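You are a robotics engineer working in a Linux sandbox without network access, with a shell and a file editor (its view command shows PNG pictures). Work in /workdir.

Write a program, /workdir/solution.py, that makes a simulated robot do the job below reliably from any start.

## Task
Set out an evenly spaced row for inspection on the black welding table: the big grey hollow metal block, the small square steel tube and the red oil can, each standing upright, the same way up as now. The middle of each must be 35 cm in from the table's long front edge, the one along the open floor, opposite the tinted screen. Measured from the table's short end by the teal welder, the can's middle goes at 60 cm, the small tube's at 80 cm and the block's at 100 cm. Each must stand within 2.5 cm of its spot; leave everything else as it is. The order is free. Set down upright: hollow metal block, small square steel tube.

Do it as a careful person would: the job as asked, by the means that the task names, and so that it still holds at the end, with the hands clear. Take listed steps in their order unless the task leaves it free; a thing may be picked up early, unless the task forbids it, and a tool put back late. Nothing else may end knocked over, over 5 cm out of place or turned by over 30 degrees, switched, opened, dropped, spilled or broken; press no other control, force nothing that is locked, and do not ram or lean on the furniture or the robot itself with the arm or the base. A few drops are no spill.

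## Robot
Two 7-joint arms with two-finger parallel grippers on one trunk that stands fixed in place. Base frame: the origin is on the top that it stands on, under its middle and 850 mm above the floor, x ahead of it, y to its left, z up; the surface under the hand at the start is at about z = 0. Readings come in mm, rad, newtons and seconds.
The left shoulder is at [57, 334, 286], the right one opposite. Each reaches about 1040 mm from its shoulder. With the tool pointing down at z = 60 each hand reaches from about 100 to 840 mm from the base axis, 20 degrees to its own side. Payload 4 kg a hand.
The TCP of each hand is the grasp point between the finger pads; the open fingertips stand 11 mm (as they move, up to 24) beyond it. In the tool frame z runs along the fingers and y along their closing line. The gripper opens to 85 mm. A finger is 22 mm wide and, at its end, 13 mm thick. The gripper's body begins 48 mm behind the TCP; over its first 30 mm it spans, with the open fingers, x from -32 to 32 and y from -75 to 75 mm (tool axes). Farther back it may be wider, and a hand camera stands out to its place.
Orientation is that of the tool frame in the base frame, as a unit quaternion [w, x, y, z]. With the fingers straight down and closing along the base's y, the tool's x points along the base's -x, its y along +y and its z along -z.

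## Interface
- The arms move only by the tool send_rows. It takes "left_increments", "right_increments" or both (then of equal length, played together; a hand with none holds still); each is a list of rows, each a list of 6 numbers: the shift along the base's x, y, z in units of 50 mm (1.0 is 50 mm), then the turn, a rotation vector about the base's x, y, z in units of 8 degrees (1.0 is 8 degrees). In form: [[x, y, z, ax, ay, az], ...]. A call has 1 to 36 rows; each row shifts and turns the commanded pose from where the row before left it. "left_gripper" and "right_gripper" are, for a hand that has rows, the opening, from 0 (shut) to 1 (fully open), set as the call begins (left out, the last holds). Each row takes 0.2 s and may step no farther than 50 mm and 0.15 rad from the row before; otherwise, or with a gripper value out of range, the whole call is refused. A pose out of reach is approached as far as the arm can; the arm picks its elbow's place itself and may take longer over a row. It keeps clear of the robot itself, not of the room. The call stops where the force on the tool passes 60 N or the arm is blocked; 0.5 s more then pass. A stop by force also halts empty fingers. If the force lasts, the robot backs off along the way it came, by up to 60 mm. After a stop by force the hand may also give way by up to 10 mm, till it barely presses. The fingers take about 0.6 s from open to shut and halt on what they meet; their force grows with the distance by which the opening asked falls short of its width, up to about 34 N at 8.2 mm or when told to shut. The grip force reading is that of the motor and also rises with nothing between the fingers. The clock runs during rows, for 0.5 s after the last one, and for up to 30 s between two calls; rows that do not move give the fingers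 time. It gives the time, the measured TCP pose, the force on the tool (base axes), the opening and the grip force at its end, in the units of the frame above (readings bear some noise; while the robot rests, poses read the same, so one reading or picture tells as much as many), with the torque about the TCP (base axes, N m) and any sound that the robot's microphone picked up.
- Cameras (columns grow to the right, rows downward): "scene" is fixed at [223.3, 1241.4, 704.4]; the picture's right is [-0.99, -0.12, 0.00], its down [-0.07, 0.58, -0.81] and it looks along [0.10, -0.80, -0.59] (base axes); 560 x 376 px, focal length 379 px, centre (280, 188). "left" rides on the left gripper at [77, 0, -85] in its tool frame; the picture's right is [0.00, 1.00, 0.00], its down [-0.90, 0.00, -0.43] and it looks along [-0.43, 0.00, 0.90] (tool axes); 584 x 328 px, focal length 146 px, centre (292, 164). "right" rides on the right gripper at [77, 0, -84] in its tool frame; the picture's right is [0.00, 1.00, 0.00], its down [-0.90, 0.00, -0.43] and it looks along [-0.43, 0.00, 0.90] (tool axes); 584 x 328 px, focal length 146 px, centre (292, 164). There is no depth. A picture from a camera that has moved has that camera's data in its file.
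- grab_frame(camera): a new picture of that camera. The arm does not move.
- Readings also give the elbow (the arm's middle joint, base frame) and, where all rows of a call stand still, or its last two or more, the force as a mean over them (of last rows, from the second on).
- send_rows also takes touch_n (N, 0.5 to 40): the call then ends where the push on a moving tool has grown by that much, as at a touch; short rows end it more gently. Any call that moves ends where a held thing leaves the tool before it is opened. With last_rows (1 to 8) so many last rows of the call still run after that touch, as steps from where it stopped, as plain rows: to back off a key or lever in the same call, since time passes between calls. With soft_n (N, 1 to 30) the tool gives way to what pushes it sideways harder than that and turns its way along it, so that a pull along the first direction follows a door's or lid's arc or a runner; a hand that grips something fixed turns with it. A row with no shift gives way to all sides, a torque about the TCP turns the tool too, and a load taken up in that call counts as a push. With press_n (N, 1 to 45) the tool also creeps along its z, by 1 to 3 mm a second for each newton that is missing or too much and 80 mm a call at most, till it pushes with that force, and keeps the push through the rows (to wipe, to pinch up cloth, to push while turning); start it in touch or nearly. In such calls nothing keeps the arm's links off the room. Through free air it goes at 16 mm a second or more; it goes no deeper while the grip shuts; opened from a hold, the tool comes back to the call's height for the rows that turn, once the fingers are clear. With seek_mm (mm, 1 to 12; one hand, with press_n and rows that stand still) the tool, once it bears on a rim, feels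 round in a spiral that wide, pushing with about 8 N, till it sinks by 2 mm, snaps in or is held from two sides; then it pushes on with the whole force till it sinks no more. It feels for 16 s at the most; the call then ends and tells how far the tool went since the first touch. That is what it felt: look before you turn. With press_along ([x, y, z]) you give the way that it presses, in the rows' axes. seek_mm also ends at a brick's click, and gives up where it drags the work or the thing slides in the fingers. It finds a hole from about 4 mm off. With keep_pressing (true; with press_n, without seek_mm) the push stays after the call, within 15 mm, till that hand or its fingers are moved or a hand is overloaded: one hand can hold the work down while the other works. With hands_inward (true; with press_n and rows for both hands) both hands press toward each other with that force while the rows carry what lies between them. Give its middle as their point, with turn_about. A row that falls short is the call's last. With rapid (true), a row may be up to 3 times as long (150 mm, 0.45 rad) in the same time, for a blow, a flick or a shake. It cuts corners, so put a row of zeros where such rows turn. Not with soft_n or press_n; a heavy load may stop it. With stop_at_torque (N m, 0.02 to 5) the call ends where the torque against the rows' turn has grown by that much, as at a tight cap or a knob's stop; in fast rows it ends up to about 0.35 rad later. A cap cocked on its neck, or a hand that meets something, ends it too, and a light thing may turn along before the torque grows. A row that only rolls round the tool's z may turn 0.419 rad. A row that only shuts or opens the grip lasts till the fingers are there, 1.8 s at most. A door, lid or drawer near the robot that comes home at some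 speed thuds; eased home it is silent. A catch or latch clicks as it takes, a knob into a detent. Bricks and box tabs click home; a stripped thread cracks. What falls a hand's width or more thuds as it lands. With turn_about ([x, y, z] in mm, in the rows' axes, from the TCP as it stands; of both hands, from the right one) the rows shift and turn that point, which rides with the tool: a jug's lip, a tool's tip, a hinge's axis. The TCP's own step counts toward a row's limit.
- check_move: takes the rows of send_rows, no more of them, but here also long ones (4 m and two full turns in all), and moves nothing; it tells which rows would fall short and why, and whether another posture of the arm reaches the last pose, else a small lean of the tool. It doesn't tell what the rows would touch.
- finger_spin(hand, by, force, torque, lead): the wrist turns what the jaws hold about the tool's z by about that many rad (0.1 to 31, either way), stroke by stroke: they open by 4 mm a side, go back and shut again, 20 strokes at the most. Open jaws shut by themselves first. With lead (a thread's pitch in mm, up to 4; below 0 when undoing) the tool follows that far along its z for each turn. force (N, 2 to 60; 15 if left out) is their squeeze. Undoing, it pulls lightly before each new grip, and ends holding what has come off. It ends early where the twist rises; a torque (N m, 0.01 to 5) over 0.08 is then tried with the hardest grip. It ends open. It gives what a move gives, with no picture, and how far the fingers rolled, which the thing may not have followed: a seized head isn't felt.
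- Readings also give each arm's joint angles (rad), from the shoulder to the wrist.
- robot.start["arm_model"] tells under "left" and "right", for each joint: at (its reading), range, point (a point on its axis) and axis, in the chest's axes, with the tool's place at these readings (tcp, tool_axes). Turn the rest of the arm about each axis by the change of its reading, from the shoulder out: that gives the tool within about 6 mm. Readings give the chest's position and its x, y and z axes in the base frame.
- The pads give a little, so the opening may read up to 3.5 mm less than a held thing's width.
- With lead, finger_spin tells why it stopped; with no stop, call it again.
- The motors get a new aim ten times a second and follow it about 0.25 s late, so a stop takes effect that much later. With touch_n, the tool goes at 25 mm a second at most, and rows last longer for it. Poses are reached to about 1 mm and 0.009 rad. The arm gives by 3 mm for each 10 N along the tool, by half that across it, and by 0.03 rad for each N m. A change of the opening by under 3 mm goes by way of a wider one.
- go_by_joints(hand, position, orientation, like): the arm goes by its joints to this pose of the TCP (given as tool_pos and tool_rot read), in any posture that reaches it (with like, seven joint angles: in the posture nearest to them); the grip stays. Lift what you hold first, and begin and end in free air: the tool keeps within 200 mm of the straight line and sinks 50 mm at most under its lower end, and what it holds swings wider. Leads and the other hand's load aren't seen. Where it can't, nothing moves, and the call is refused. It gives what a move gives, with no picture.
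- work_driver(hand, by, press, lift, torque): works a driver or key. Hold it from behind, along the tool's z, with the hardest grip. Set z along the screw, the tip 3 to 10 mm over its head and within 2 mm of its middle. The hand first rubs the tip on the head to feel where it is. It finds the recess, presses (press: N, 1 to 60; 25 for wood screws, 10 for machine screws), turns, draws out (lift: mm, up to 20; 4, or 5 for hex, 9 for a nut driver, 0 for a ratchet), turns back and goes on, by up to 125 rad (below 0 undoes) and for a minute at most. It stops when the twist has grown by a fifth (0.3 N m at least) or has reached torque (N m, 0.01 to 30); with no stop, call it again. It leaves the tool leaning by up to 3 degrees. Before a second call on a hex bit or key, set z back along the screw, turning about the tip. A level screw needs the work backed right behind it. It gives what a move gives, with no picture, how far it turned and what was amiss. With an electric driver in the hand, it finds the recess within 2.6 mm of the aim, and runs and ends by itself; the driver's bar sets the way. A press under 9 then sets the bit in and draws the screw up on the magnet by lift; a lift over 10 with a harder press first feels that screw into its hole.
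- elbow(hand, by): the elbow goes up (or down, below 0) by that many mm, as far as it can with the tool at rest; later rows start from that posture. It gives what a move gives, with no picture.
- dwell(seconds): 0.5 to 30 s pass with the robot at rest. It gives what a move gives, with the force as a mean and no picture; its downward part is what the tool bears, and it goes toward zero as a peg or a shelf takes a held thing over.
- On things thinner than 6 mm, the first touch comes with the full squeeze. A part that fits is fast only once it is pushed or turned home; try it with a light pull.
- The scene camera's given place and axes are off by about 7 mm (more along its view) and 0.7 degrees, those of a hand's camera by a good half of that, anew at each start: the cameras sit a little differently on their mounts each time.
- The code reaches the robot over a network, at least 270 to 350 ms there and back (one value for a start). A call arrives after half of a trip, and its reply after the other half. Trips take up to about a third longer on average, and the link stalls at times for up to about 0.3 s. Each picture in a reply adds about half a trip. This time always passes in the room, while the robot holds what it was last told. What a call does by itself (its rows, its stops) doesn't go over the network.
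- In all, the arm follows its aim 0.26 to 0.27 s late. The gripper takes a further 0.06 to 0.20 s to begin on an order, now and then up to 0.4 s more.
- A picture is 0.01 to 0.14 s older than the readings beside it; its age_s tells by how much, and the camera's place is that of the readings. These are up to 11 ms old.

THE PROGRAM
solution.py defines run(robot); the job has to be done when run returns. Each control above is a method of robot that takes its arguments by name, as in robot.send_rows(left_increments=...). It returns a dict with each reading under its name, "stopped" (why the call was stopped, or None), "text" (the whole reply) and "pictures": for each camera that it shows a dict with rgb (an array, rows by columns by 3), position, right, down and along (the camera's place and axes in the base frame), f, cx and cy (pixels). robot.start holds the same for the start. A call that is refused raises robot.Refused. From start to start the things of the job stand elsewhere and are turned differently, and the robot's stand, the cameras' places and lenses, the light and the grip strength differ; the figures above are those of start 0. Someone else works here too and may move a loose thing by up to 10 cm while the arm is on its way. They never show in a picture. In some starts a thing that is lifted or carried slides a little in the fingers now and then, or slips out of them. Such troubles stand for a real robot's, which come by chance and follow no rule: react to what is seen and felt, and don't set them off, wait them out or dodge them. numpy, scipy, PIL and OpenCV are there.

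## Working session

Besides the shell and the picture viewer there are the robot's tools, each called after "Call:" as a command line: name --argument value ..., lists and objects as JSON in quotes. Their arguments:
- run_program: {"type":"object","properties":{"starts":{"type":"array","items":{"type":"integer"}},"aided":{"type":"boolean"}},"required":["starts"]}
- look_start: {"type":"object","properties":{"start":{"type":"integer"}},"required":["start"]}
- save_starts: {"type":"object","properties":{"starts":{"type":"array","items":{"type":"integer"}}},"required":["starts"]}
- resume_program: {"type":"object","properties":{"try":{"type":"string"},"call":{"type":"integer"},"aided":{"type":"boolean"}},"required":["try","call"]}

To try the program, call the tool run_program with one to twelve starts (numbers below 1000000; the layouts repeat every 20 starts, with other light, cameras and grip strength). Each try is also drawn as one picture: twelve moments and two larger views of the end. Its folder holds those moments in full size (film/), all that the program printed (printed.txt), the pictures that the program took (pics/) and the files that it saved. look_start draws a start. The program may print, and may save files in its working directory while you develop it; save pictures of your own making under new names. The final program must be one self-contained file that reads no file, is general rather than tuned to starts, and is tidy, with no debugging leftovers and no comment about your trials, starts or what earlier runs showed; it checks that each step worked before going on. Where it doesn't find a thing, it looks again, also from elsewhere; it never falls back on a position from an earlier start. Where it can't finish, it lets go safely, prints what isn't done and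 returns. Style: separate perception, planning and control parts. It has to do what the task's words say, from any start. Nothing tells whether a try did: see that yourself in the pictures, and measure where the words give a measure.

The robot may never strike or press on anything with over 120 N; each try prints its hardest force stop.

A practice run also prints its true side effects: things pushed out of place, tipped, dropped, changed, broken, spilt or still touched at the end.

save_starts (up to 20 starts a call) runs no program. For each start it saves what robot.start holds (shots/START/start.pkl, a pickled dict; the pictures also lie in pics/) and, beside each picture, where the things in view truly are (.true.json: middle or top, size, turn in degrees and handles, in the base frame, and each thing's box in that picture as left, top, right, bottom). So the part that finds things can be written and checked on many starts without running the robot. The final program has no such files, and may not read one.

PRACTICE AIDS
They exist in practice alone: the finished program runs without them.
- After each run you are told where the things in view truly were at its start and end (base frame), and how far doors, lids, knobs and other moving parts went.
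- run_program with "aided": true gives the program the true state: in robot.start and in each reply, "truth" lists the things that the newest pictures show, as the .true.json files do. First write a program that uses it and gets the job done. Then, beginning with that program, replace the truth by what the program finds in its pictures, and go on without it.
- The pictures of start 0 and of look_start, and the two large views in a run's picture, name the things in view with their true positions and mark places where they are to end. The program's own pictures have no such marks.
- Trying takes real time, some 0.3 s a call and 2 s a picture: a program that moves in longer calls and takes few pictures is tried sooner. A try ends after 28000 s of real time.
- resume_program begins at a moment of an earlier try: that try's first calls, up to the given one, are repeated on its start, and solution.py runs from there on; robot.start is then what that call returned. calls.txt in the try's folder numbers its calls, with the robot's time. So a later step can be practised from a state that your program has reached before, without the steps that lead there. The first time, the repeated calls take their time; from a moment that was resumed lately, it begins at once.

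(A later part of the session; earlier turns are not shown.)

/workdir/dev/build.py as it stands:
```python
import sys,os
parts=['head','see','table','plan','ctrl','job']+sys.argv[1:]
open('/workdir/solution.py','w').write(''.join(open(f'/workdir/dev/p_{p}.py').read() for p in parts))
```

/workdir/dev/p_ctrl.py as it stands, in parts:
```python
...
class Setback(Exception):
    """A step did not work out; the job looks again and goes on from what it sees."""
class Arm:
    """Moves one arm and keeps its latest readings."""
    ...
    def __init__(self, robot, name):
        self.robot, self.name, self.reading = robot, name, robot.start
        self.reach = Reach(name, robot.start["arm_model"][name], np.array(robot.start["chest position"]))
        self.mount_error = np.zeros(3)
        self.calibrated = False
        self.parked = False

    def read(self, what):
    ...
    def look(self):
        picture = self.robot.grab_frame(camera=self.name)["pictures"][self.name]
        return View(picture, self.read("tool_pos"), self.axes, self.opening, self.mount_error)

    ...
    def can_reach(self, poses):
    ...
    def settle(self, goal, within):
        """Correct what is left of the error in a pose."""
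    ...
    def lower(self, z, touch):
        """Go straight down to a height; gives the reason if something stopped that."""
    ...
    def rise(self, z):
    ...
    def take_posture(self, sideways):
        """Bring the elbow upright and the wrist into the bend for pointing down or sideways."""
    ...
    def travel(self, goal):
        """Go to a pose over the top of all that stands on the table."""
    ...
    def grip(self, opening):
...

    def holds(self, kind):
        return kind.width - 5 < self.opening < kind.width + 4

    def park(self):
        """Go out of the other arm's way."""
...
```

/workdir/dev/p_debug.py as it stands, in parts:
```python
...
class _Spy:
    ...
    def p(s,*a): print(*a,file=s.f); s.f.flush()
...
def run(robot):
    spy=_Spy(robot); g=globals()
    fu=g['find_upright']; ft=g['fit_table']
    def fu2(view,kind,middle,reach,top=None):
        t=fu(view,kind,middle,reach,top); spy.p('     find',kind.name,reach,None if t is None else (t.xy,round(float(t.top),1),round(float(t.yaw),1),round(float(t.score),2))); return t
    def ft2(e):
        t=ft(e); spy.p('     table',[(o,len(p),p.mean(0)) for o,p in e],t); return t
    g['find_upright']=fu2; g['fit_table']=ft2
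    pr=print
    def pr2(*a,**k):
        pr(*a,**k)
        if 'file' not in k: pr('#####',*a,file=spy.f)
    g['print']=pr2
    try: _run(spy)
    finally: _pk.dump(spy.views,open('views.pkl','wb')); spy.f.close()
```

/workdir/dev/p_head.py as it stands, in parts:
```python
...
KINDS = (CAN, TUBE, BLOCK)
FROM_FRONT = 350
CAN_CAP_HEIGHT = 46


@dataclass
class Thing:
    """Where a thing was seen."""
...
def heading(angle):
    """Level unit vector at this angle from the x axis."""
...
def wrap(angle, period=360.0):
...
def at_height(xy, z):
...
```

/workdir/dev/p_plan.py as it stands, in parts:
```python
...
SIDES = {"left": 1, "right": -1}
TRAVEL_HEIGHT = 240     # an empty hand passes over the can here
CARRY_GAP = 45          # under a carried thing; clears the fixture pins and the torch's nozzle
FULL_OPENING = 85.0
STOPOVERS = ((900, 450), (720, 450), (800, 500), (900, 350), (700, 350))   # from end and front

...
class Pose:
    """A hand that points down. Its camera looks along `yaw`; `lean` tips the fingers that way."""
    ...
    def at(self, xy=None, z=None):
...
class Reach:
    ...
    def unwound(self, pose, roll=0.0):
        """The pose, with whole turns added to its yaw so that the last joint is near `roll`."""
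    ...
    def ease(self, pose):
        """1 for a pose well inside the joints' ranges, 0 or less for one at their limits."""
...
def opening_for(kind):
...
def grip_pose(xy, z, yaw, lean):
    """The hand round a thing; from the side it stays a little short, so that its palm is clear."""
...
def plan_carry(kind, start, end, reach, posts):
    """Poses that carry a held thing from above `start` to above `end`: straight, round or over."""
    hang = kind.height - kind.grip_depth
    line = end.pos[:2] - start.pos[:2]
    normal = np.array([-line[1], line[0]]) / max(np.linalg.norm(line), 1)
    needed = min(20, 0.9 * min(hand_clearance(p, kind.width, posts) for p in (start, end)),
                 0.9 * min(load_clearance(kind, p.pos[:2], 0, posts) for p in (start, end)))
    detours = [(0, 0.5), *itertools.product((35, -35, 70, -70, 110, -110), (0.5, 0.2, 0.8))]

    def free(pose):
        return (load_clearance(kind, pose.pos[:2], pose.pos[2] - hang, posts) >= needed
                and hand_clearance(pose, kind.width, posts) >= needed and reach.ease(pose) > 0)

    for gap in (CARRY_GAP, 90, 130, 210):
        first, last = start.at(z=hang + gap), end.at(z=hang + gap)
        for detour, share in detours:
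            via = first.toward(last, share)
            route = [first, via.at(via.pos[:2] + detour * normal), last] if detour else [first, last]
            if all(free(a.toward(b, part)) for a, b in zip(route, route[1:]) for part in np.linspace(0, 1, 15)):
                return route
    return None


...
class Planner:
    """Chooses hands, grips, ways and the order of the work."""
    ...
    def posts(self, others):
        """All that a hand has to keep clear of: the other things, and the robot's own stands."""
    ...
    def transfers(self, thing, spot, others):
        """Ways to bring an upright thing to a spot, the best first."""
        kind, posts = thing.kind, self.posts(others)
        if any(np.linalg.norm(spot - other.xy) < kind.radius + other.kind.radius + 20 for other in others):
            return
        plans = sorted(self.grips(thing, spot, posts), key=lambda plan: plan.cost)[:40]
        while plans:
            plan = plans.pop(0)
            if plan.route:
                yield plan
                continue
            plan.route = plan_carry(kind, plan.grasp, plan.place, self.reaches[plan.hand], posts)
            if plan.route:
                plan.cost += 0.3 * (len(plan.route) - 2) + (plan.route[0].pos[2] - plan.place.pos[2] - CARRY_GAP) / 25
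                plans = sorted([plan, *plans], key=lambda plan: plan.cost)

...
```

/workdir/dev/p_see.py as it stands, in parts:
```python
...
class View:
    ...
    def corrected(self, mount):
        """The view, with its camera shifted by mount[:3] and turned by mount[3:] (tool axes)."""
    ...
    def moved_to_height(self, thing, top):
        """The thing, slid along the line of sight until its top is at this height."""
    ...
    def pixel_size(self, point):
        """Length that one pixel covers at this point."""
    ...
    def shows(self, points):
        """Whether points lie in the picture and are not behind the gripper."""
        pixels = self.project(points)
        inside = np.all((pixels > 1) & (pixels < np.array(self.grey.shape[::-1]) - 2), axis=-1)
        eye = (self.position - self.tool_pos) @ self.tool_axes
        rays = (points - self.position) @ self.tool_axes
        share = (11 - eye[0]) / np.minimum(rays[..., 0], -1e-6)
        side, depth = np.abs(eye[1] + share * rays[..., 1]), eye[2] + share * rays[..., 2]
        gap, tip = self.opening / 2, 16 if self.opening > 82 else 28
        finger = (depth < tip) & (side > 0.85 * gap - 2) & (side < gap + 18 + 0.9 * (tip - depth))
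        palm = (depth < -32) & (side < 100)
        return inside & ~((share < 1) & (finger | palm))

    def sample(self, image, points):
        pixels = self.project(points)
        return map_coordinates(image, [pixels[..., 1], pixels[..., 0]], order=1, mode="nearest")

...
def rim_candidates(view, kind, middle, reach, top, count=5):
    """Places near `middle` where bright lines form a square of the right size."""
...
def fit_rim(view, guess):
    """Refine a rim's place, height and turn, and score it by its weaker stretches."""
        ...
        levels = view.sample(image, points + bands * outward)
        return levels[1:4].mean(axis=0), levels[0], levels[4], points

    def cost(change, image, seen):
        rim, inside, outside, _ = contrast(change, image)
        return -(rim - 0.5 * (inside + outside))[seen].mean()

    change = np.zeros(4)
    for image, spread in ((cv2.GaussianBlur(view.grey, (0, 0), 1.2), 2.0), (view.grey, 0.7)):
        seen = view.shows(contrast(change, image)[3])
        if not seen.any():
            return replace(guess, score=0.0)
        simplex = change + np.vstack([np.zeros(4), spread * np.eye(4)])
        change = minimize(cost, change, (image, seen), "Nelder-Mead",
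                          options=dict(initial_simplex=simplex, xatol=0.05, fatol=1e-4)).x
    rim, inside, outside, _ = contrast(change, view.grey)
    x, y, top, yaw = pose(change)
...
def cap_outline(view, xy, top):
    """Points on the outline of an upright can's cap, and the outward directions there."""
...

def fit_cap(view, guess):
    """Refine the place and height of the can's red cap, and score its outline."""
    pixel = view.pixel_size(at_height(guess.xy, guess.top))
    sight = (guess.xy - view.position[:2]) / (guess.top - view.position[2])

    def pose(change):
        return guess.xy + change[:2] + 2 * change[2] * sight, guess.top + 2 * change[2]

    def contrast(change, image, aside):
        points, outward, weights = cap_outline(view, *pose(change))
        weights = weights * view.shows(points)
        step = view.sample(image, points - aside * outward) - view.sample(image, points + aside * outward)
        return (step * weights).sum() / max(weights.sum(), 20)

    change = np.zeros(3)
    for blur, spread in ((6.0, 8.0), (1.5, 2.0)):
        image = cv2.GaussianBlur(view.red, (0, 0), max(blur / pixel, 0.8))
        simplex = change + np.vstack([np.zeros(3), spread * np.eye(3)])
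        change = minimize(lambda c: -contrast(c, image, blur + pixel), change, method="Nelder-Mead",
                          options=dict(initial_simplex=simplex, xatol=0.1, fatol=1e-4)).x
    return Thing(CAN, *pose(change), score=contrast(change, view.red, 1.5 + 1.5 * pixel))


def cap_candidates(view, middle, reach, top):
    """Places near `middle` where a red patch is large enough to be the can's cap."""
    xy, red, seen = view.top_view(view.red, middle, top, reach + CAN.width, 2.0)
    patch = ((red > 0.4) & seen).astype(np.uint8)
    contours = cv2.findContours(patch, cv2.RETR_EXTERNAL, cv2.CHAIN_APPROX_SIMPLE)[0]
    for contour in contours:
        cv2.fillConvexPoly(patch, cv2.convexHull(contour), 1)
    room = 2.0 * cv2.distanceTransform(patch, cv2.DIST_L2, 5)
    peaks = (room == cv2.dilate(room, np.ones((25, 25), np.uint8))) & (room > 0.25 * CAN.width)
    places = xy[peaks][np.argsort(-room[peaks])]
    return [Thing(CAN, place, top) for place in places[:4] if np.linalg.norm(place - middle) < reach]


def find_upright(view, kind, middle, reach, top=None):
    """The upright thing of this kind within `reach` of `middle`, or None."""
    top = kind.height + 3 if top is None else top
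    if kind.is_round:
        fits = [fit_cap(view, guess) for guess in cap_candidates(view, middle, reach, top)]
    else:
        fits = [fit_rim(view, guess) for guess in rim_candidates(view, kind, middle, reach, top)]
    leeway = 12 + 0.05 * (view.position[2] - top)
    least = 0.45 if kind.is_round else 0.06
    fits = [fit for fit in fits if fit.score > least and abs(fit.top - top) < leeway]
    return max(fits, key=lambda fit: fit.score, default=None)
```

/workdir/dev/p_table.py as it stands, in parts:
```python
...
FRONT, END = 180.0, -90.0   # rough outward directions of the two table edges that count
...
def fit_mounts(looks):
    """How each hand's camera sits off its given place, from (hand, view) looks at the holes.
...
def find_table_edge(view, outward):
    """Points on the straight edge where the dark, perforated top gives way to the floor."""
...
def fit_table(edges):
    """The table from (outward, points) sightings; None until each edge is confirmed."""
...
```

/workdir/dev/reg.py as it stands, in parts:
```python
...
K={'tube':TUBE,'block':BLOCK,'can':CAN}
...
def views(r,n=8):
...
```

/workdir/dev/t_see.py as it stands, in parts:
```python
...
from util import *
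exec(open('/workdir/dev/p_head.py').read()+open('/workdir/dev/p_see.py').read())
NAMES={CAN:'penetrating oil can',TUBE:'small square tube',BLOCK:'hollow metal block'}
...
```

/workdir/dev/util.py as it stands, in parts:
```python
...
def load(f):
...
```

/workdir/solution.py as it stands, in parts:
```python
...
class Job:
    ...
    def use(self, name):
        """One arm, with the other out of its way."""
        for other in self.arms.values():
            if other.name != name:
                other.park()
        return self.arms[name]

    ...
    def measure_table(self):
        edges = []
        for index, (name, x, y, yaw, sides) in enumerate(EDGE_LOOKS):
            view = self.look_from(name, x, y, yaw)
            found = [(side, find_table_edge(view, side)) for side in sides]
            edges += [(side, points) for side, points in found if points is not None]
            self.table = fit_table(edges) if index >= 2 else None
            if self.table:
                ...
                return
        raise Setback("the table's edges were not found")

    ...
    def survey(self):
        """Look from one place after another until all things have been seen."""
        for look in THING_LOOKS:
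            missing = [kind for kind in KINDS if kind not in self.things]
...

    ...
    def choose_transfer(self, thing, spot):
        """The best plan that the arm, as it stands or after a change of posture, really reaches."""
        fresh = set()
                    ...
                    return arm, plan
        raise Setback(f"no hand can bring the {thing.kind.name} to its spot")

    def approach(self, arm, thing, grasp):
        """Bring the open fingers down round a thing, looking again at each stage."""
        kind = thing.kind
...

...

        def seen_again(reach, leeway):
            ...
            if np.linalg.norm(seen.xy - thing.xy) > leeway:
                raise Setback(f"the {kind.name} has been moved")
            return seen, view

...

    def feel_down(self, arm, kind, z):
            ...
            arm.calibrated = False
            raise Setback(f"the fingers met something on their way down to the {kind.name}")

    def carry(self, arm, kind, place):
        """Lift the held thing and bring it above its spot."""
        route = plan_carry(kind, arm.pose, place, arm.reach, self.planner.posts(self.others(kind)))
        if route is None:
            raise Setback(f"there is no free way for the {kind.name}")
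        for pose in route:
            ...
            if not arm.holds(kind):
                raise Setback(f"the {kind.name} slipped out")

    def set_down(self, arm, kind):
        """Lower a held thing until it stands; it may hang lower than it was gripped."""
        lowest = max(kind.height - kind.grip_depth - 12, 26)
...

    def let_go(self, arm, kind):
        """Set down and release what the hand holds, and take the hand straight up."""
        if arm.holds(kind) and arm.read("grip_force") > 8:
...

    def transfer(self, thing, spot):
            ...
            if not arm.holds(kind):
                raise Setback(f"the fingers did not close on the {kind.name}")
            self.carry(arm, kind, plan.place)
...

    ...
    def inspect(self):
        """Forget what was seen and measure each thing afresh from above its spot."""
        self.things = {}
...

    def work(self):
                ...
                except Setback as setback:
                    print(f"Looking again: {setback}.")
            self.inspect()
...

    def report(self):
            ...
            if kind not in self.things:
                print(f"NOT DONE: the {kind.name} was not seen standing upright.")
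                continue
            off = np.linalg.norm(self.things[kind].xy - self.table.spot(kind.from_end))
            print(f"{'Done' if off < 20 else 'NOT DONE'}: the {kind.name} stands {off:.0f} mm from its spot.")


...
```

View /workdir/dev/a.png

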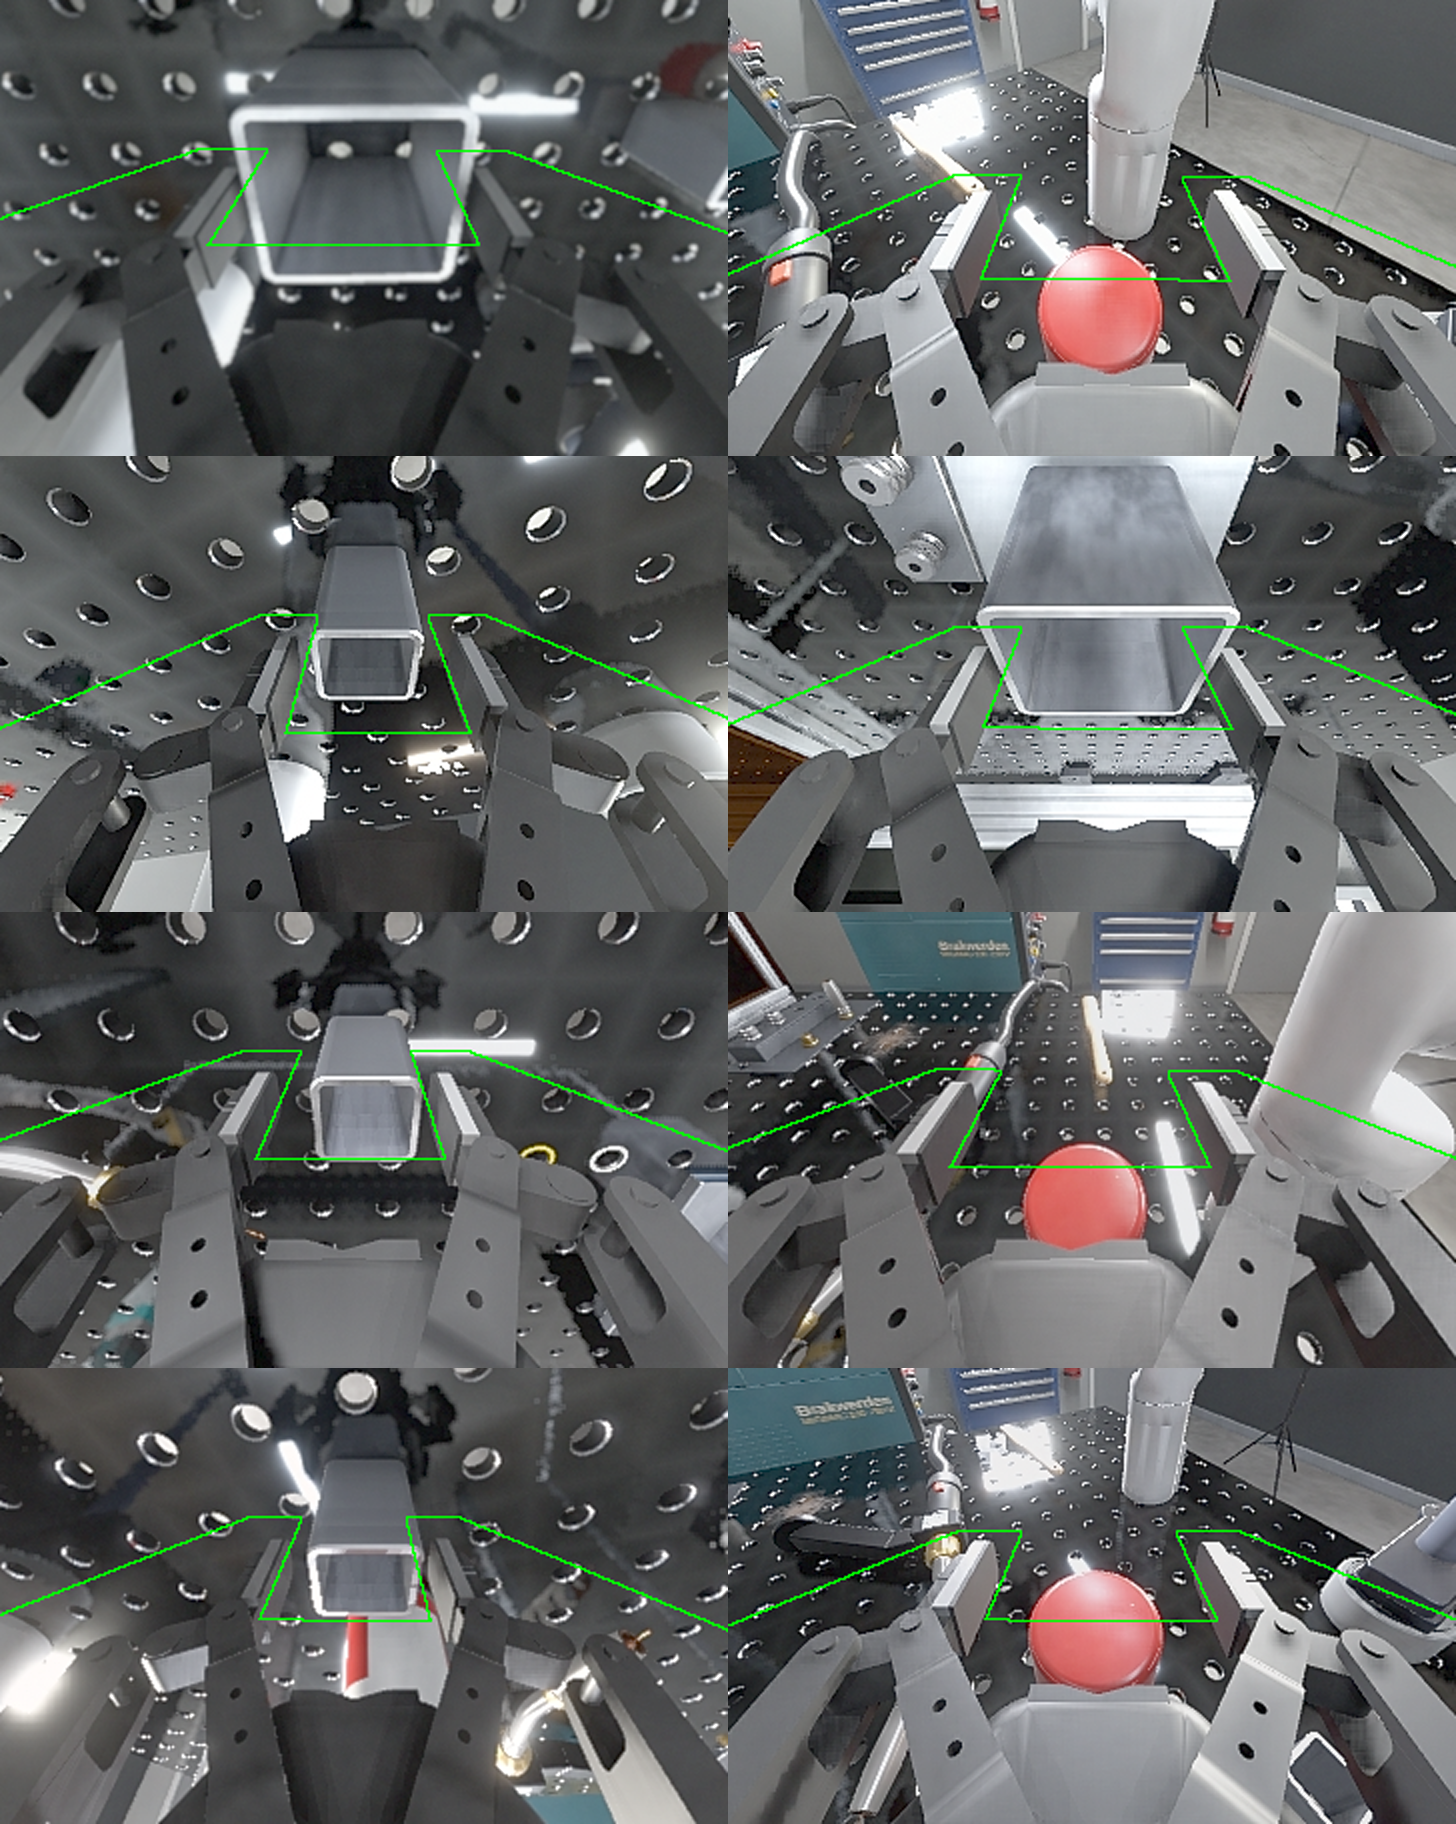

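```bash
cd /workdir && python3 - <<'E'
s=open('dev/p_see.py').read()
a=s.index("        share = (11 - eye[0])"); b=s.index("    def sample(")
s=s[:a]+'''        gap, tip = self.opening / 2, 13 + min(13, 0.35 * (FULL_OPENING - self.opening))
        for plane in (12, 0, -12):
            share = (plane - eye[0]) / np.minimum(rays[..., 0], -1e-6)
            side, depth = np.abs(eye[1] + share * rays[..., 1]), eye[2] + share * rays[..., 2]
            finger = (depth < tip) & (side > gap - 1) & (side < gap + 18 + 0.9 * (tip - depth))
            palm = (depth < -51) & (side < 100)
            inside &= ~((share < 1) & (finger | palm))
        return inside

'''+s[b:]
a=s.index("def fit_cap("); b=s.index("def cap_candidates(")
s=s[:a]+'''def fit_cap(view, guess):
    """Refine the place of the can's red cap, and score its outline."""
    pixel = view.pixel_size(at_height(guess.xy, guess.top))

    def contrast(xy, image, aside):
        points, outward, weights = cap_outline(view, xy, guess.top)
        weights = weights * view.shows(points)
        step = view.sample(image, points - aside * outward) - view.sample(image, points + aside * outward)
        return (step * weights).sum() / max(weights.sum(), 20)

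    xy = guess.xy
    for blur, spread in ((6.0, 8.0), (1.5, 2.0)):
        image = cv2.GaussianBlur(view.red, (0, 0), max(blur / pixel, 0.8))
        simplex = xy + np.vstack([np.zeros(2), spread * np.eye(2)])
        xy = minimize(lambda place: -contrast(place, image, blur + pixel), xy, method="Nelder-Mead",
                      options=dict(initial_simplex=simplex, xatol=0.1, fatol=1e-4)).x
    return replace(guess, xy=xy, score=contrast(xy, view.red, 2 + 1.5 * pixel))


'''+s[b:]
a=s.index("def find_upright(")
s=s[:a]+'''def refit(view, guess):
    """The thing as it is found close to a guess, or None."""
    if guess.kind.is_round:
        fit = fit_cap(view, guess)
        return fit if fit.score > 0.45 else None
    fit = fit_rim(view, guess)
    if fit.score < 0.05 or abs(fit.top - guess.top) > 12 + 0.05 * (view.position[2] - guess.top):
        return None
    return view.moved_to_height(fit, np.clip(fit.top, fit.kind.height - 2, fit.kind.height + PLATE + 2))


def find_upright(view, kind, middle, reach):
    """The upright thing of this kind within `reach` of `middle`, or None."""
    if kind.is_round:
        guesses = cap_candidates(view, middle, reach, kind.height)
    else:
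        guesses = rim_candidates(view, kind, middle, reach, kind.height + PLATE / 2)
    fits = [refit(view, guess) for guess in guesses]
    return max(filter(None, fits), key=lambda fit: fit.score, default=None)
'''
open('dev/p_see.py','w').write(s)
s=open('dev/p_head.py').read()
s=s.replace("CAN_CAP_HEIGHT = 46\n","CAN_CAP_HEIGHT = 46\nPLATE = 8               # thickness of the base plate that a thing may stand on\nFULL_OPENING = 85.0\n")
open('dev/p_head.py','w').write(s)
s=open('dev/p_plan.py').read()
s=s.replace("FULL_OPENING = 85.0\n","")
open('dev/p_plan.py','w').write(s)
E
python3 dev/build.py debug
cat > dev/t_close.py <<'E'
from reg import *
from multiprocessing import Pool
def one(r):
    V,m=views(r,int(os.environ.get('NCAL',8))); out=[]; seen=set()
    for n,v in V.items():
        w=v['view']
        for nm,t in v['truth'].items():
            k=K[nm]; xy=np.array(t['centre'][:2],float); top=t['foot_top_z'][0]+k.height
            d=np.linalg.norm(xy-w.tool_pos[:2])
            if t['tilt']>2 or d>(40 if nm!='can' else 110): continue
            key=(v['cam'],nm,tuple((xy/15).round()),round(w.tool_pos[2]/15))
            if key in seen: continue
            seen.add(key)
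            f=find_upright(w,k,xy+[3,-4],130); g=refit(w,Thing(k,xy+[2,-2],top,t['yaw']))
            out.append((r,n,v['cam'][0],nm,int(w.tool_pos[2]-top),None if f is None else np.r_[f.xy-xy,f.top-top,100*f.score],None if g is None else np.r_[g.xy-xy,100*g.score]))
    return out
with Pool(2) as P: R=sum(P.map(one,sys.argv[1:]),[])
for nm in K:
  for lo,hi in ((-99,12),(12,50),(50,100),(100,999)):
    Q=[q for q in R if q[3]==nm and lo<=q[4]<hi]; E=np.array([q[5] for q in Q if q[5] is not None])
    if len(E): print(nm,lo,hi,len(E),'/',len(Q),'mean',E[:,:3].mean(0),'rms',np.sqrt((E[:,:3]**2).mean(0)),'max',abs(E[:,:2]).max().round(1),'scores',np.sort(E[:,3])[:5].round())
for q in R:
    if q[5] is None or q[6] is None or abs(q[5][:2]).max()>3.5: print(q)
E
cd dev; time NCAL=5 OMP_NUM_THREADS=1 python3 t_close.py 008_start21 008_start23 008_start28 008_start32 006_start3 006_start8
```

```text
tube -99 12 7 / 7 mean [ 0.1 -1.2  0.4] rms [2.  3.2 1.3] max 4.6 scores [ 7. 15. 17. 20. 27.]
tube 12 50 7 / 7 mean [ 0.2 -1.  -0.1] rms [2.1 2.9 1.2] max 4.4 scores [10. 18. 29. 33. 35.]
tube 50 100 8 / 8 mean [-0.1 -1.  -0.4] rms [1.8 2.5 1.7] max 3.9 scores [27. 29. 31. 32. 33.]
tube 100 999 16 / 16 mean [ 0.4 -0.3  0.7] rms [1.2 1.2 3.6] max 2.8 scores [20. 20. 22. 24. 25.]
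block -99 12 1 / 7 mean [-3.4 -2.4 -0.8] rms [3.4 2.4 0.8] max 3.4 scores [16.]
block 12 50 6 / 8 mean [-1.4 -0.7  0.9] rms [1.9 1.5 1.6] max 3.3 scores [20. 23. 23. 27. 27.]
block 50 100 7 / 7 mean [-0.7 -0.1  1.4] rms [1.2 0.9 1.8] max 2.7 scores [19. 20. 20. 27. 27.]
block 100 999 18 / 18 mean [-0.3  0.   1.5] rms [1.1 0.9 1.9] max 2.1 scores [13. 18. 18. 19. 19.]
can -99 12 9 / 13 mean [0.3 0.4 0. ] rms [0.9 0.7 0. ] max 1.7 scores [46. 64. 64. 66. 67.]
can 12 50 8 / 8 mean [0.4 0.5 0. ] rms [1.2 1.  0. ] max 2.1 scores [64. 67. 77. 77. 80.]
can 50 100 15 / 15 mean [0.9 1.4 0. ] rms [1.6 2.2 0. ] max 5.0 scores [58. 65. 70. 73. 75.]
can 100 999 6 / 6 mean [-2.   1.3  0. ] rms [2.2 2.5 0. ] max 5.7 scores [55. 64. 68. 79. 80.]
('008_start21', 28, 'l', 'tube', 34, array([-0.2, -0.3,  1.8, 35. ]), None)
('008_start21', 30, 'l', 'tube', 3, array([ 0.5, -0.4,  2.7, 27.9]), None)
('008_start21', 54, 'l', 'block', 35, None, array([-0.4,  1.3, 25.1]))
('008_start21', 59, 'l', 'block', 3, None, array([-0.6,  2.3, 15.5]))
('008_start21', 72, 'l', 'can', 82, array([ 2.3,  4.8,  0. , 75.8]), array([ 2.2,  4.7, 76.7]))
('008_start21', 110, 'r', 'block', 0, array([-3.4, -2.4, -0.8, 16.3]), None)
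('008_start21', 156, 'r', 'block', 31, array([-3.3, -2.3, -1.2, 26.7]), None)
('008_start23', 17, 'r', 'can', -40, None, None)
('008_start23', 19, 'r', 'can', -85, None, None)
('008_start23', 21, 'r', 'tube', 0, array([-1.9, -4. , -0.3, 27.1]), array([-1.8, -4. , 28.5]))
('008_start23', 21, 'r', 'can', -115, None, None)
('008_start23', 48, 'l', 'block', -1, None, array([-0.9, -2. , 10.1]))
('008_start23', 62, 'l', 'can', 83, array([ 2.4,  5. ,  0. , 58.1]), array([ 2.5,  5.1, 58.2]))
('008_start23', 85, 'l', 'can', 164, array([-3.1,  5.7,  0. , 54.8]), array([-3. ,  5.7, 54.6]))
('008_start28', 17, 'r', 'tube', 75, array([ 1.2, -3.9, -2. , 40.6]), array([ 1.2, -3.9, 40.9]))
('008_start28', 17, 'r', 'can', -40, None, None)
('008_start28', 19, 'r', 'tube', 22, array([ 1.6, -4. , -0.8, 18.1]), array([ 1.5, -4.1, 18.3]))
('008_start28', 19, 'r', 'can', -93, None, None)
('008_start28', 21, 'r', 'tube', -8, array([ 1.8, -4.2, -0.5, 15.3]), array([ 1.8, -4.3, 15.7]))
('008_start28', 21, 'r', 'can', -124, None, None)
('008_start28', 46, 'l', 'block', 29, None, array([ 0.5, -0.1, 23.2]))
('008_start28', 51, 'l', 'block', -2, None, array([ 0.2,  0.9, 11.5]))
('008_start28', 234, 'r', 'tube', 76, array([ 2.3,  3.8, -2. , 33. ]), array([ 2.2,  3.8, 33.6]))
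('008_start28', 236, 'r', 'tube', 20, array([ 2.9,  4.4, -1.3, 29.3]), None)
('008_start28', 238, 'r', 'tube', -11, array([ 2.7,  4.6, -0.3, 16.9]), None)
('008_start32', 131, 'l', 'block', 2, None, array([ 0.3,  0.6, 13. ]))
('006_start3', 69, 'l', 'block', -2, None, array([-0.4, -0.6, 13.4]))
('006_start8', 37, 'r', 'tube', 75, array([-3.6, -3. , -2. , 43.2]), array([-3.6, -3. , 43.3]))
('006_start8', 39, 'r', 'tube', 33, array([-3.8, -3.4, -1.8, 38.5]), None)
('006_start8', 42, 'r', 'tube', 0, array([-3.7, -3.7, -1.2, 20.5]), None)
('006_start8', 72, 'l', 'block', 0, None, array([ 0.1,  1.1, 20.3]))
real	0m48.286s
user	1m29.620s
sys	0m3.673s
```

```bash
cd /workdir && python3 - <<'E'
s=open('dev/p_see.py').read()
a=s.index("def find_upright(")
s=s[:a]+'''def find_upright(view, kind, middle, reach, last_seen=None):
    """The upright thing of this kind within `reach` of `middle`, or None."""
    if kind.is_round:
        guesses = cap_candidates(view, middle, reach, kind.height)
    else:
        top = last_seen.top if last_seen else kind.height + PLATE / 2
        guesses = rim_candidates(view, kind, middle, reach, top)
    fits = [refit(view, guess) for guess in (*guesses, last_seen) if guess]
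    return max(filter(None, fits), key=lambda fit: fit.score, default=None)
'''
s=s.replace("    for image, spread in ((cv2.GaussianBlur(view.grey, (0, 0), 1.2), 2.0), (view.grey, 0.7)):","    blurred = cv2.GaussianBlur(view.grey, (0, 0), max(1.2, 1.3 / pixel))\n    for image, spread in ((blurred, 2.0), (view.grey, 0.7)):")
open('dev/p_see.py','w').write(s)

s=open('dev/p_plan.py').read()
s=s.replace("first, last = start.at(z=hang + gap), end.at(z=hang + gap)","first, last = start.at(z=start.pos[2] + gap), end.at(z=hang + gap)")
s=s.replace("plan.cost += 0.3 * (len(plan.route) - 2) + (plan.route[0].pos[2] - plan.place.pos[2] - CARRY_GAP) / 25","extra_lift = plan.route[-1].pos[2] - plan.place.pos[2] - CARRY_GAP\n                plan.cost += 0.3 * (len(plan.route) - 2) + extra_lift / 25")
open('dev/p_plan.py','w').write(s)

s=open('dev/p_ctrl.py').read()
s=s.replace('''        self.mount_error = np.zeros(3)
        self.calibrated = False
''','''        self.mount = np.zeros(6)
''')
s=s.replace("self.axes, self.opening, self.mount_error)","self.axes, self.opening).corrected(self.mount)")
open('dev/p_ctrl.py','w').write(s)

s=open('dev/p_debug.py').read()
s=s.replace("def fu2(view,kind,middle,reach,top=None):\n        t=fu(view,kind,middle,reach,top)","def fu2(view,kind,middle,reach,*a):\n        t=fu(view,kind,middle,reach,*a)")
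s=s.replace("    g['find_upright']=fu2;","    fm=g['fit_mounts']\n    def fm2(l):\n        m=fm(l); spy.p('     mounts',m); return m\n    g['fit_mounts']=fm2; g['find_upright']=fu2;")
s=s.replace("spy.p('     table',[(o,len(p),p.mean(0)) for o,p in e],t)","spy.p('     table',t and (t.corner,round(float(t.yaw),2)),[(int(o),len(p),p.mean(0).round().tolist()) for o,p in e])")
open('dev/p_debug.py','w').write(s)
s=open('dev/t_close.py').read()
s=s.replace("f=find_upright(w,k,xy+[3,-4],130); g=refit(w,Thing(k,xy+[2,-2],top,t['yaw']))","G=Thing(k,xy+[2,-2],top+1.5*(not k.is_round),t['yaw']); f=find_upright(w,k,xy+[3,-4],130,G); g=f")
s=s.replace("d>(40 if nm!='can' else 110): continue","d>(40 if nm!='can' else 110) or w.tool_pos[2]-top<-30: continue")
open('dev/t_close.py','w').write(s)
E
cat > dev/p_job.py <<'E'


# ======================================================================================
# The steps of the job
# ======================================================================================

# Looks from above, each as hand, (x, y, z) and yaw. Those at the table also name the edges
# that they should show; the ones after the first few are taken only if there is need.
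TABLE_LOOKS = (("right", (330, -330, 250), -20, ()), ("right", (330, -330, 250), -110, ()),
               ("right", (300, -400, 250), -200, ()), ("right", (130, -600, 340), -135, (FRONT, END)),
               ("right", (60, -680, 340), -160, (FRONT, END)), ("right", (20, -660, 340), -200, (FRONT, END)),
               ("left", (330, 150, 250), 0, ()), ("left", (230, 100, 340), 90, (FRONT,)),
               ("left", (330, 100, 250), 180, ()), ("left", (350, 150, 250), 270, ()),
               ("left", (200, 560, 340), 120, (FRONT,)), ("right", (200, -620, 340), -200, (END,)),
               ("right", (-40, -600, 340), -220, (FRONT, END)), ("right", (100, -720, 340), -250, (END,)))
NEEDED_TABLE_LOOKS = 10
THING_LOOKS = (("left", (470, 100, 340), 180), ("left", (300, 50, 340), 180), ("left", (200, -20, 340), 180),
               ("left", (350, -130, 340), 90), ("left", (400, 250, 340), 90), ("left", (330, 50, 340), 20),
               ("right", (450, -250, 340), -90), ("left", (550, 350, 340), 180), ("right", (330, -200, 340), -180))
GOOD_ENOUGH = 11        # from its spot, as the cameras measure it
TRIES_PER_THING = 8
MOST_STEPS = 40


class Job:
    def __init__(self, robot):
        self.robot = robot
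        self.arms = {name: Arm(robot, name) for name in SIDES}
        self.table = self.planner = None
        self.things = {}
        self.tries = dict.fromkeys(KINDS, 0)

    def use(self, name):
        """One arm, with the other out of its way."""
        for other in self.arms.values():
            if other.name != name:
                other.park()
        return self.arms[name]

    def others(self, kind):
        return [thing for thing in self.things.values() if thing.kind != kind]

    # ---- looking ---------------------------------------------------------------------

    def look_from(self, name, place, yaw):
        arm = self.use(name)
        arm.travel(Pose(np.array(place, float), yaw))
        return arm.look()

    def measure_table(self):
        """Calibrate the hand cameras on the table's holes, and find its front edge and short end."""
        looks = []
        for name, place, yaw, sides in TABLE_LOOKS:
            looks.append((name, self.look_from(name, place, yaw), sides))
            if len(looks) < NEEDED_TABLE_LOOKS:
                continue
            calibration = fit_mounts([look[:2] for look in looks])
            mounts = calibration or dict.fromkeys(SIDES, np.zeros(6))
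            edges = [(side, find_table_edge(view.corrected(mounts[hand]), side))
                     for hand, view, sides in looks for side in sides]
            self.table = fit_table([(side, points) for side, points in edges if points is not None])
            if self.table and calibration:
                break
        if self.table is None:
            raise Setback("the table's edges were not found")
        for name, arm in self.arms.items():
            arm.mount = mounts[name]
        self.planner = Planner(self.table, {name: arm.reach for name, arm in self.arms.items()})

    def note(self, view, kind, middle, reach):
        """Look for a thing in a view, and remember it if it is there."""
        thing = find_upright(view, kind, middle, reach)
        if thing:
            self.things[kind] = thing

    def note_others(self, view, kind):
        for other in self.others(kind):
            if view.shows(at_height(other.xy, other.top)):
                self.note(view, other.kind, other.xy, 120)

    def survey(self):
        """Look from one place after another until all things have been seen."""
        for look in THING_LOOKS:
            missing = [kind for kind in KINDS if kind not in self.things]
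            if not missing:
                return
            view = self.look_from(*look)
            for kind in missing:
                self.note(view, kind, view.position[:2], 420)

    def sight(self, view, thing, leeway):
        """Measure a thing from close by; it has to be about where it was seen last."""
        kind = thing.kind
        seen = find_upright(view, kind, thing.xy, 130, thing)
        if seen is None:
            del self.things[kind]
            raise Setback(f"the {kind.name} is not where it was")
        self.things[kind] = seen
        if np.linalg.norm(seen.xy - thing.xy) > leeway:
            raise Setback(f"the {kind.name} has been moved")
        return seen

    # ---- one transfer ----------------------------------------------------------------

    def choose_transfer(self, thing, spot):
        """The best plan that the arm, as it stands or after a change of posture, really reaches."""
        fresh = set()
        for plan in self.planner.transfers(thing, spot, self.others(thing.kind)):
            arm = self.use(plan.hand)
            poses = [plan.grasp.at(z=TRAVEL_HEIGHT), plan.grasp, *plan.route, plan.place]
            if arm.pose.is_sideways == plan.grasp.is_sideways and arm.can_reach(poses):
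                return arm, plan
            if plan.hand not in fresh:
                fresh.add(plan.hand)
                arm.take_posture(plan.grasp.is_sideways)
                if arm.can_reach(poses):
                    return arm, plan
        raise Setback(f"no hand can bring the {thing.kind.name} to its spot")

    def approach(self, arm, thing, grasp):
        """Bring the open fingers down round a thing, looking again at each stage."""
        kind = thing.kind
        play = (opening_for(kind) - kind.width) / 2

        def aimed(z, back=0):
            yaw = grasp.yaw + (0 if kind.is_round else wrap(thing.yaw - grasp.yaw, 90))
            return grip_pose(thing.xy + back * heading(yaw), z, yaw, grasp.lean)

        arm.open_to(opening_for(kind))
        arm.travel(aimed(thing.top + 75, back=80 if grasp.is_sideways else 0))
        view = arm.look()
        self.note_others(view, kind)
        thing = self.sight(view, thing, leeway=25)
        arm.move(aimed(thing.top + 32), speed=80)
        thing = self.sight(arm.look(), thing, leeway=12)
        arm.settle(aimed(arm.pose.pos[2]), within=play / 3)
        self.feel_down(arm, kind, thing.top - (20 if grasp.is_sideways else 0))
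        self.sight(arm.look(), thing, leeway=8)
        self.feel_down(arm, kind, thing.top - kind.grip_depth)

    def feel_down(self, arm, kind, z):
        if arm.lower(z, touch=4):
            raise Setback(f"the fingers met something on their way down to the {kind.name}")

    def carry(self, arm, kind, place):
        """Lift the held thing and bring it above its spot."""
        route = plan_carry(kind, arm.pose, place, arm.reach, self.planner.posts(self.others(kind)))
        if route is None:
            raise Setback(f"there is no free way for the {kind.name}")
        for pose in route:
            arm.move(pose, speed=90)
            if not arm.holds(kind):
                raise Setback(f"the {kind.name} slipped out")

    def set_down(self, arm, kind):
        """Lower a held thing until it stands; it may hang lower than it was gripped."""
        lowest = max(kind.height - kind.grip_depth - 12, 26)
        for _ in range(4):
            before = arm.pose.pos[2]
            stopped = arm.lower(lowest, touch=4)
            if not stopped or not arm.holds(kind) or before - arm.pose.pos[2] < 2.5:
                return

    def let_go(self, arm, kind):
        """Set down and release what the hand holds, and take the hand straight up."""
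        if arm.holds(kind):
            self.set_down(arm, kind)
        arm.open_to(opening_for(kind))
        arm.rise(TRAVEL_HEIGHT)
        arm.open_to(FULL_OPENING)

    def transfer(self, thing, spot):
        kind = thing.kind
        arm, plan = self.choose_transfer(thing, spot)
        try:
            self.approach(arm, thing, plan.grasp)
            del self.things[kind]
            arm.grip(kind.width - 13)
            if not arm.holds(kind):
                raise Setback(f"the fingers did not close on the {kind.name}")
            self.carry(arm, kind, plan.place)
        finally:
            self.let_go(arm, kind)
            if kind not in self.things:
                self.note(arm.look(), kind, arm.pose.pos[:2], 150)

    # ---- the whole row ---------------------------------------------------------------

    def misplaced(self):
        return [kind for kind in KINDS if kind not in self.things
                or np.linalg.norm(self.things[kind].xy - self.table.spot(kind.from_end)) > GOOD_ENOUGH]

    def next_move(self):
        waiting = [kind for kind in self.misplaced() if kind in self.things and self.tries[kind] < TRIES_PER_THING]
        return self.planner.next_move(waiting, self.things)

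    def inspect(self):
        """Forget what was seen and measure each thing afresh from above its spot."""
        self.things = {}
        for kind in KINDS[::-1]:
            spot = self.table.spot(kind.from_end)
            self.note(self.look_from("left", at_height(spot + [20, 0], 320), 150), kind, spot, 120)
        self.survey()

    def step(self):
        """Move one thing or, if there is none to move, inspect the row. False once that finds no work."""
        if self.table is None:
            self.measure_table()
        self.survey()
        move = self.next_move()
        if move is None:
            self.inspect()
            return self.next_move() is not None
        kind, spot = move
        self.tries[kind] += 1
        self.transfer(self.things[kind], spot)
        return True

    def work(self):
        for _ in range(MOST_STEPS):
            try:
                if not self.step():
                    return
            except (Setback, self.robot.Refused) as setback:
                print(f"Looking again: {setback}.")

    def report(self):
        for kind in KINDS:
            if kind not in self.things:
                print(f"NOT DONE: the {kind.name} was not seen standing upright.")
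                continue
            off = np.linalg.norm(self.things[kind].xy - self.table.spot(kind.from_end))
            print(f"{'Done' if off < 20 else 'NOT DONE'}: the {kind.name} stands {off:.0f} mm from its spot.")


def run(robot):
    job = Job(robot)
    job.work()
    job.report()
E
python3 - <<'E'
s=open('/workdir/dev/p_ctrl.py').read()
s=s.replace('''    def holds(self, kind):
        return kind.width - 5 < self.opening < kind.width + 4
''','''    def open_to(self, opening):
        if abs(self.opening - opening) > 2:
            self.grip(opening)

    def holds(self, kind):
        return kind.width - 5 < self.opening < kind.width + 4 and self.read("grip_force") > 6
''')
open('/workdir/dev/p_ctrl.py','w').write(s)
E
python3 dev/build.py debug; cd dev; time NCAL=5 OMP_NUM_THREADS=1 python3 t_close.py 008_start21 008_start23 008_start28 008_start32 006_start3 006_start8 | grep -v "'r', 'tube'"
python3 - <<'E'
import sys; sys.path.insert(0,'/workdir')
import pickle, solution as S, numpy as np
st=pickle.load(open('/workdir/shots/0/start.pkl','rb'))
class Rb: start=st
j=S.Job(Rb)
for l in S.TABLE_LOOKS+S.THING_LOOKS:
    r=j.arms[l[0]].reach; p=r.unwound(S.Pose(np.array(l[1],float),l[2])); print(l[:3],round(p.yaw),round(r.ease(p),2),end=' | ')
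E
```

```text
tube -99 12 7 / 7 mean [ 0.1 -1.2  0.4] rms [2.  3.2 1.3] max 4.6 scores [ 7. 16. 17. 20. 28.]
tube 12 50 7 / 7 mean [ 0.2 -1.  -0.1] rms [2.1 2.9 1.1] max 4.5 scores [10. 18. 29. 34. 35.]
tube 50 100 8 / 8 mean [-0.1 -1.  -0.4] rms [1.7 2.5 1.7] max 3.9 scores [27. 29. 32. 32. 33.]
tube 100 999 16 / 16 mean [ 0.4 -0.3  0.7] rms [1.2 1.2 3.7] max 2.8 scores [20. 20. 22. 24. 25.]
block -99 12 7 / 7 mean [-0.6 -0.   1.5] rms [1.4 1.6 1.8] max 3.4 scores [10. 13. 13. 14. 16.]
block 12 50 8 / 8 mean [-1.  -0.4  1.1] rms [1.7 1.4 1.7] max 3.3 scores [20. 22. 23. 23. 25.]
block 50 100 7 / 7 mean [-0.6 -0.1  1.4] rms [1.1 0.9 1.7] max 2.6 scores [19. 19. 20. 27. 28.]
block 100 999 18 / 18 mean [-0.3  0.   1.5] rms [1.1 0.9 1.9] max 2.2 scores [13. 18. 18. 18. 19.]
can -99 12 9 / 9 mean [0.3 0.4 0. ] rms [0.9 0.7 0. ] max 1.6 scores [47. 64. 64. 66. 67.]
can 12 50 8 / 8 mean [0.4 0.5 0. ] rms [1.2 1.  0. ] max 2.1 scores [64. 67. 77. 78. 80.]
can 50 100 15 / 15 mean [0.9 1.3 0. ] rms [1.6 2.2 0. ] max 5.1 scores [58. 65. 70. 74. 75.]
can 100 999 6 / 6 mean [-1.9  1.3  0. ] rms [2.2 2.5 0. ] max 5.7 scores [55. 64. 68. 79. 80.]
('008_start21', 72, 'l', 'can', 82, array([ 2.2,  4.7,  0. , 76.7]), array([ 2.2,  4.7, 76.7]))
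('008_start23', 62, 'l', 'can', 83, array([ 2.5,  5.1,  0. , 58.2]), array([ 2.5,  5.1, 58.2]))
('008_start23', 85, 'l', 'can', 164, array([-3.1,  5.7,  0. , 54.8]), array([-3.1,  5.7, 54.8]))
('right', (330, -330, 250), -20) -20 -0.0 | ('right', (330, -330, 250), -110) -110 1.0 | ('right', (300, -400, 250), -200) -200 1.0 | ('right', (130, -600, 340), -135) -135 1.0 | ('right', (60, -680, 340), -160) -160 1.0 | ('right', (20, -660, 340), -200) -200 1.0 | ('left', (330, 150, 250), 0) 0 0.55 | ('left', (230, 100, 340), 90) 90 1.0 | ('left', (330, 100, 250), 180) 180 1.0 | ('left', (350, 150, 250), 270) 270 1.0 | ('left', (200, 560, 340), 120) 120 1.0 | ('right', (200, -620, 340), -200) -200 1.0 | ('right', (-40, -600, 340), -220) -220 1.0 | ('right', (100, -720, 340), -250) -250 1.0 | ('left', (470, 100, 340), 180) 180 1.0 | ('left', (300, 50, 340), 180) 180 1.0 | ('left', (200, -20, 340), 180) 180 1.0 | ('left', (350, -130, 340), 90) 90 0.9 | ('left', (400, 250, 340), 90) 90 1.0 | ('left', (330, 50, 340), 20) 20 1.0 | ('right', (450, -250, 340), -90) -90 1.0 | ('left', (550, 350, 340), 180) 180 1.0 | ('right', (330, -200, 340), -180) -180 1.0 | 
real	0m51.366s
user	1m32.257s
sys	0m4.336s
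```

```bash
cd /workdir && python3 - <<'E'
s=open('dev/p_job.py').read()
s=s.replace('''("right", (330, -330, 250), -20, ()), ("right", (330, -330, 250), -110, ()),
               ("right", (300, -400, 250), -200, ())''','''("right", (350, -280, 250), -35, ()), ("right", (330, -330, 250), -125, ()),
               ("right", (300, -400, 250), -215, ())''')
open('dev/p_job.py','w').write(s)
E
python3 dev/build.py debug; cat > dev/res.py <<'E'
import sys,re,glob,pickle,numpy as np
SH={7:(0,-50),12:(0,-50),8:(0,50),13:(0,50),9:(50,50),10:(50,0)}
for d in sorted(sum((glob.glob(f'/workdir/runs/{a}*') for a in sys.argv[1:]),[])):
    s=int(d.split('start')[1]); sh=np.array(SH.get(s%20,(0,0))); T=open(d+'/trace.txt').read()
    m=re.findall(r'table \(array\(\[\s*(\S+)\s*,\s*(\S+)\s*\]\), (\S+)\)',T)
    o=f'{d[14:]} corner err '+(str((np.array(m[-1][:2],float)-sh-[-125,-825]).round(1))+f' yaw {m[-1][2]} n{len(m)}' if m else 'none')
    V=pickle.load(open(d+'/views.pkl','rb')); tr={}
    for v in V: tr.update(v['truth'])
    for n,y in (('can',-225),('tube',-25),('block',175)):
        if n in tr: o+=f" {n}{(np.array(tr[n]['centre'][:2])-sh-[225,y]).astype(int).tolist()}t{tr[n]['tilt']}"
    print(o)
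E
```

```text
(no output)
```

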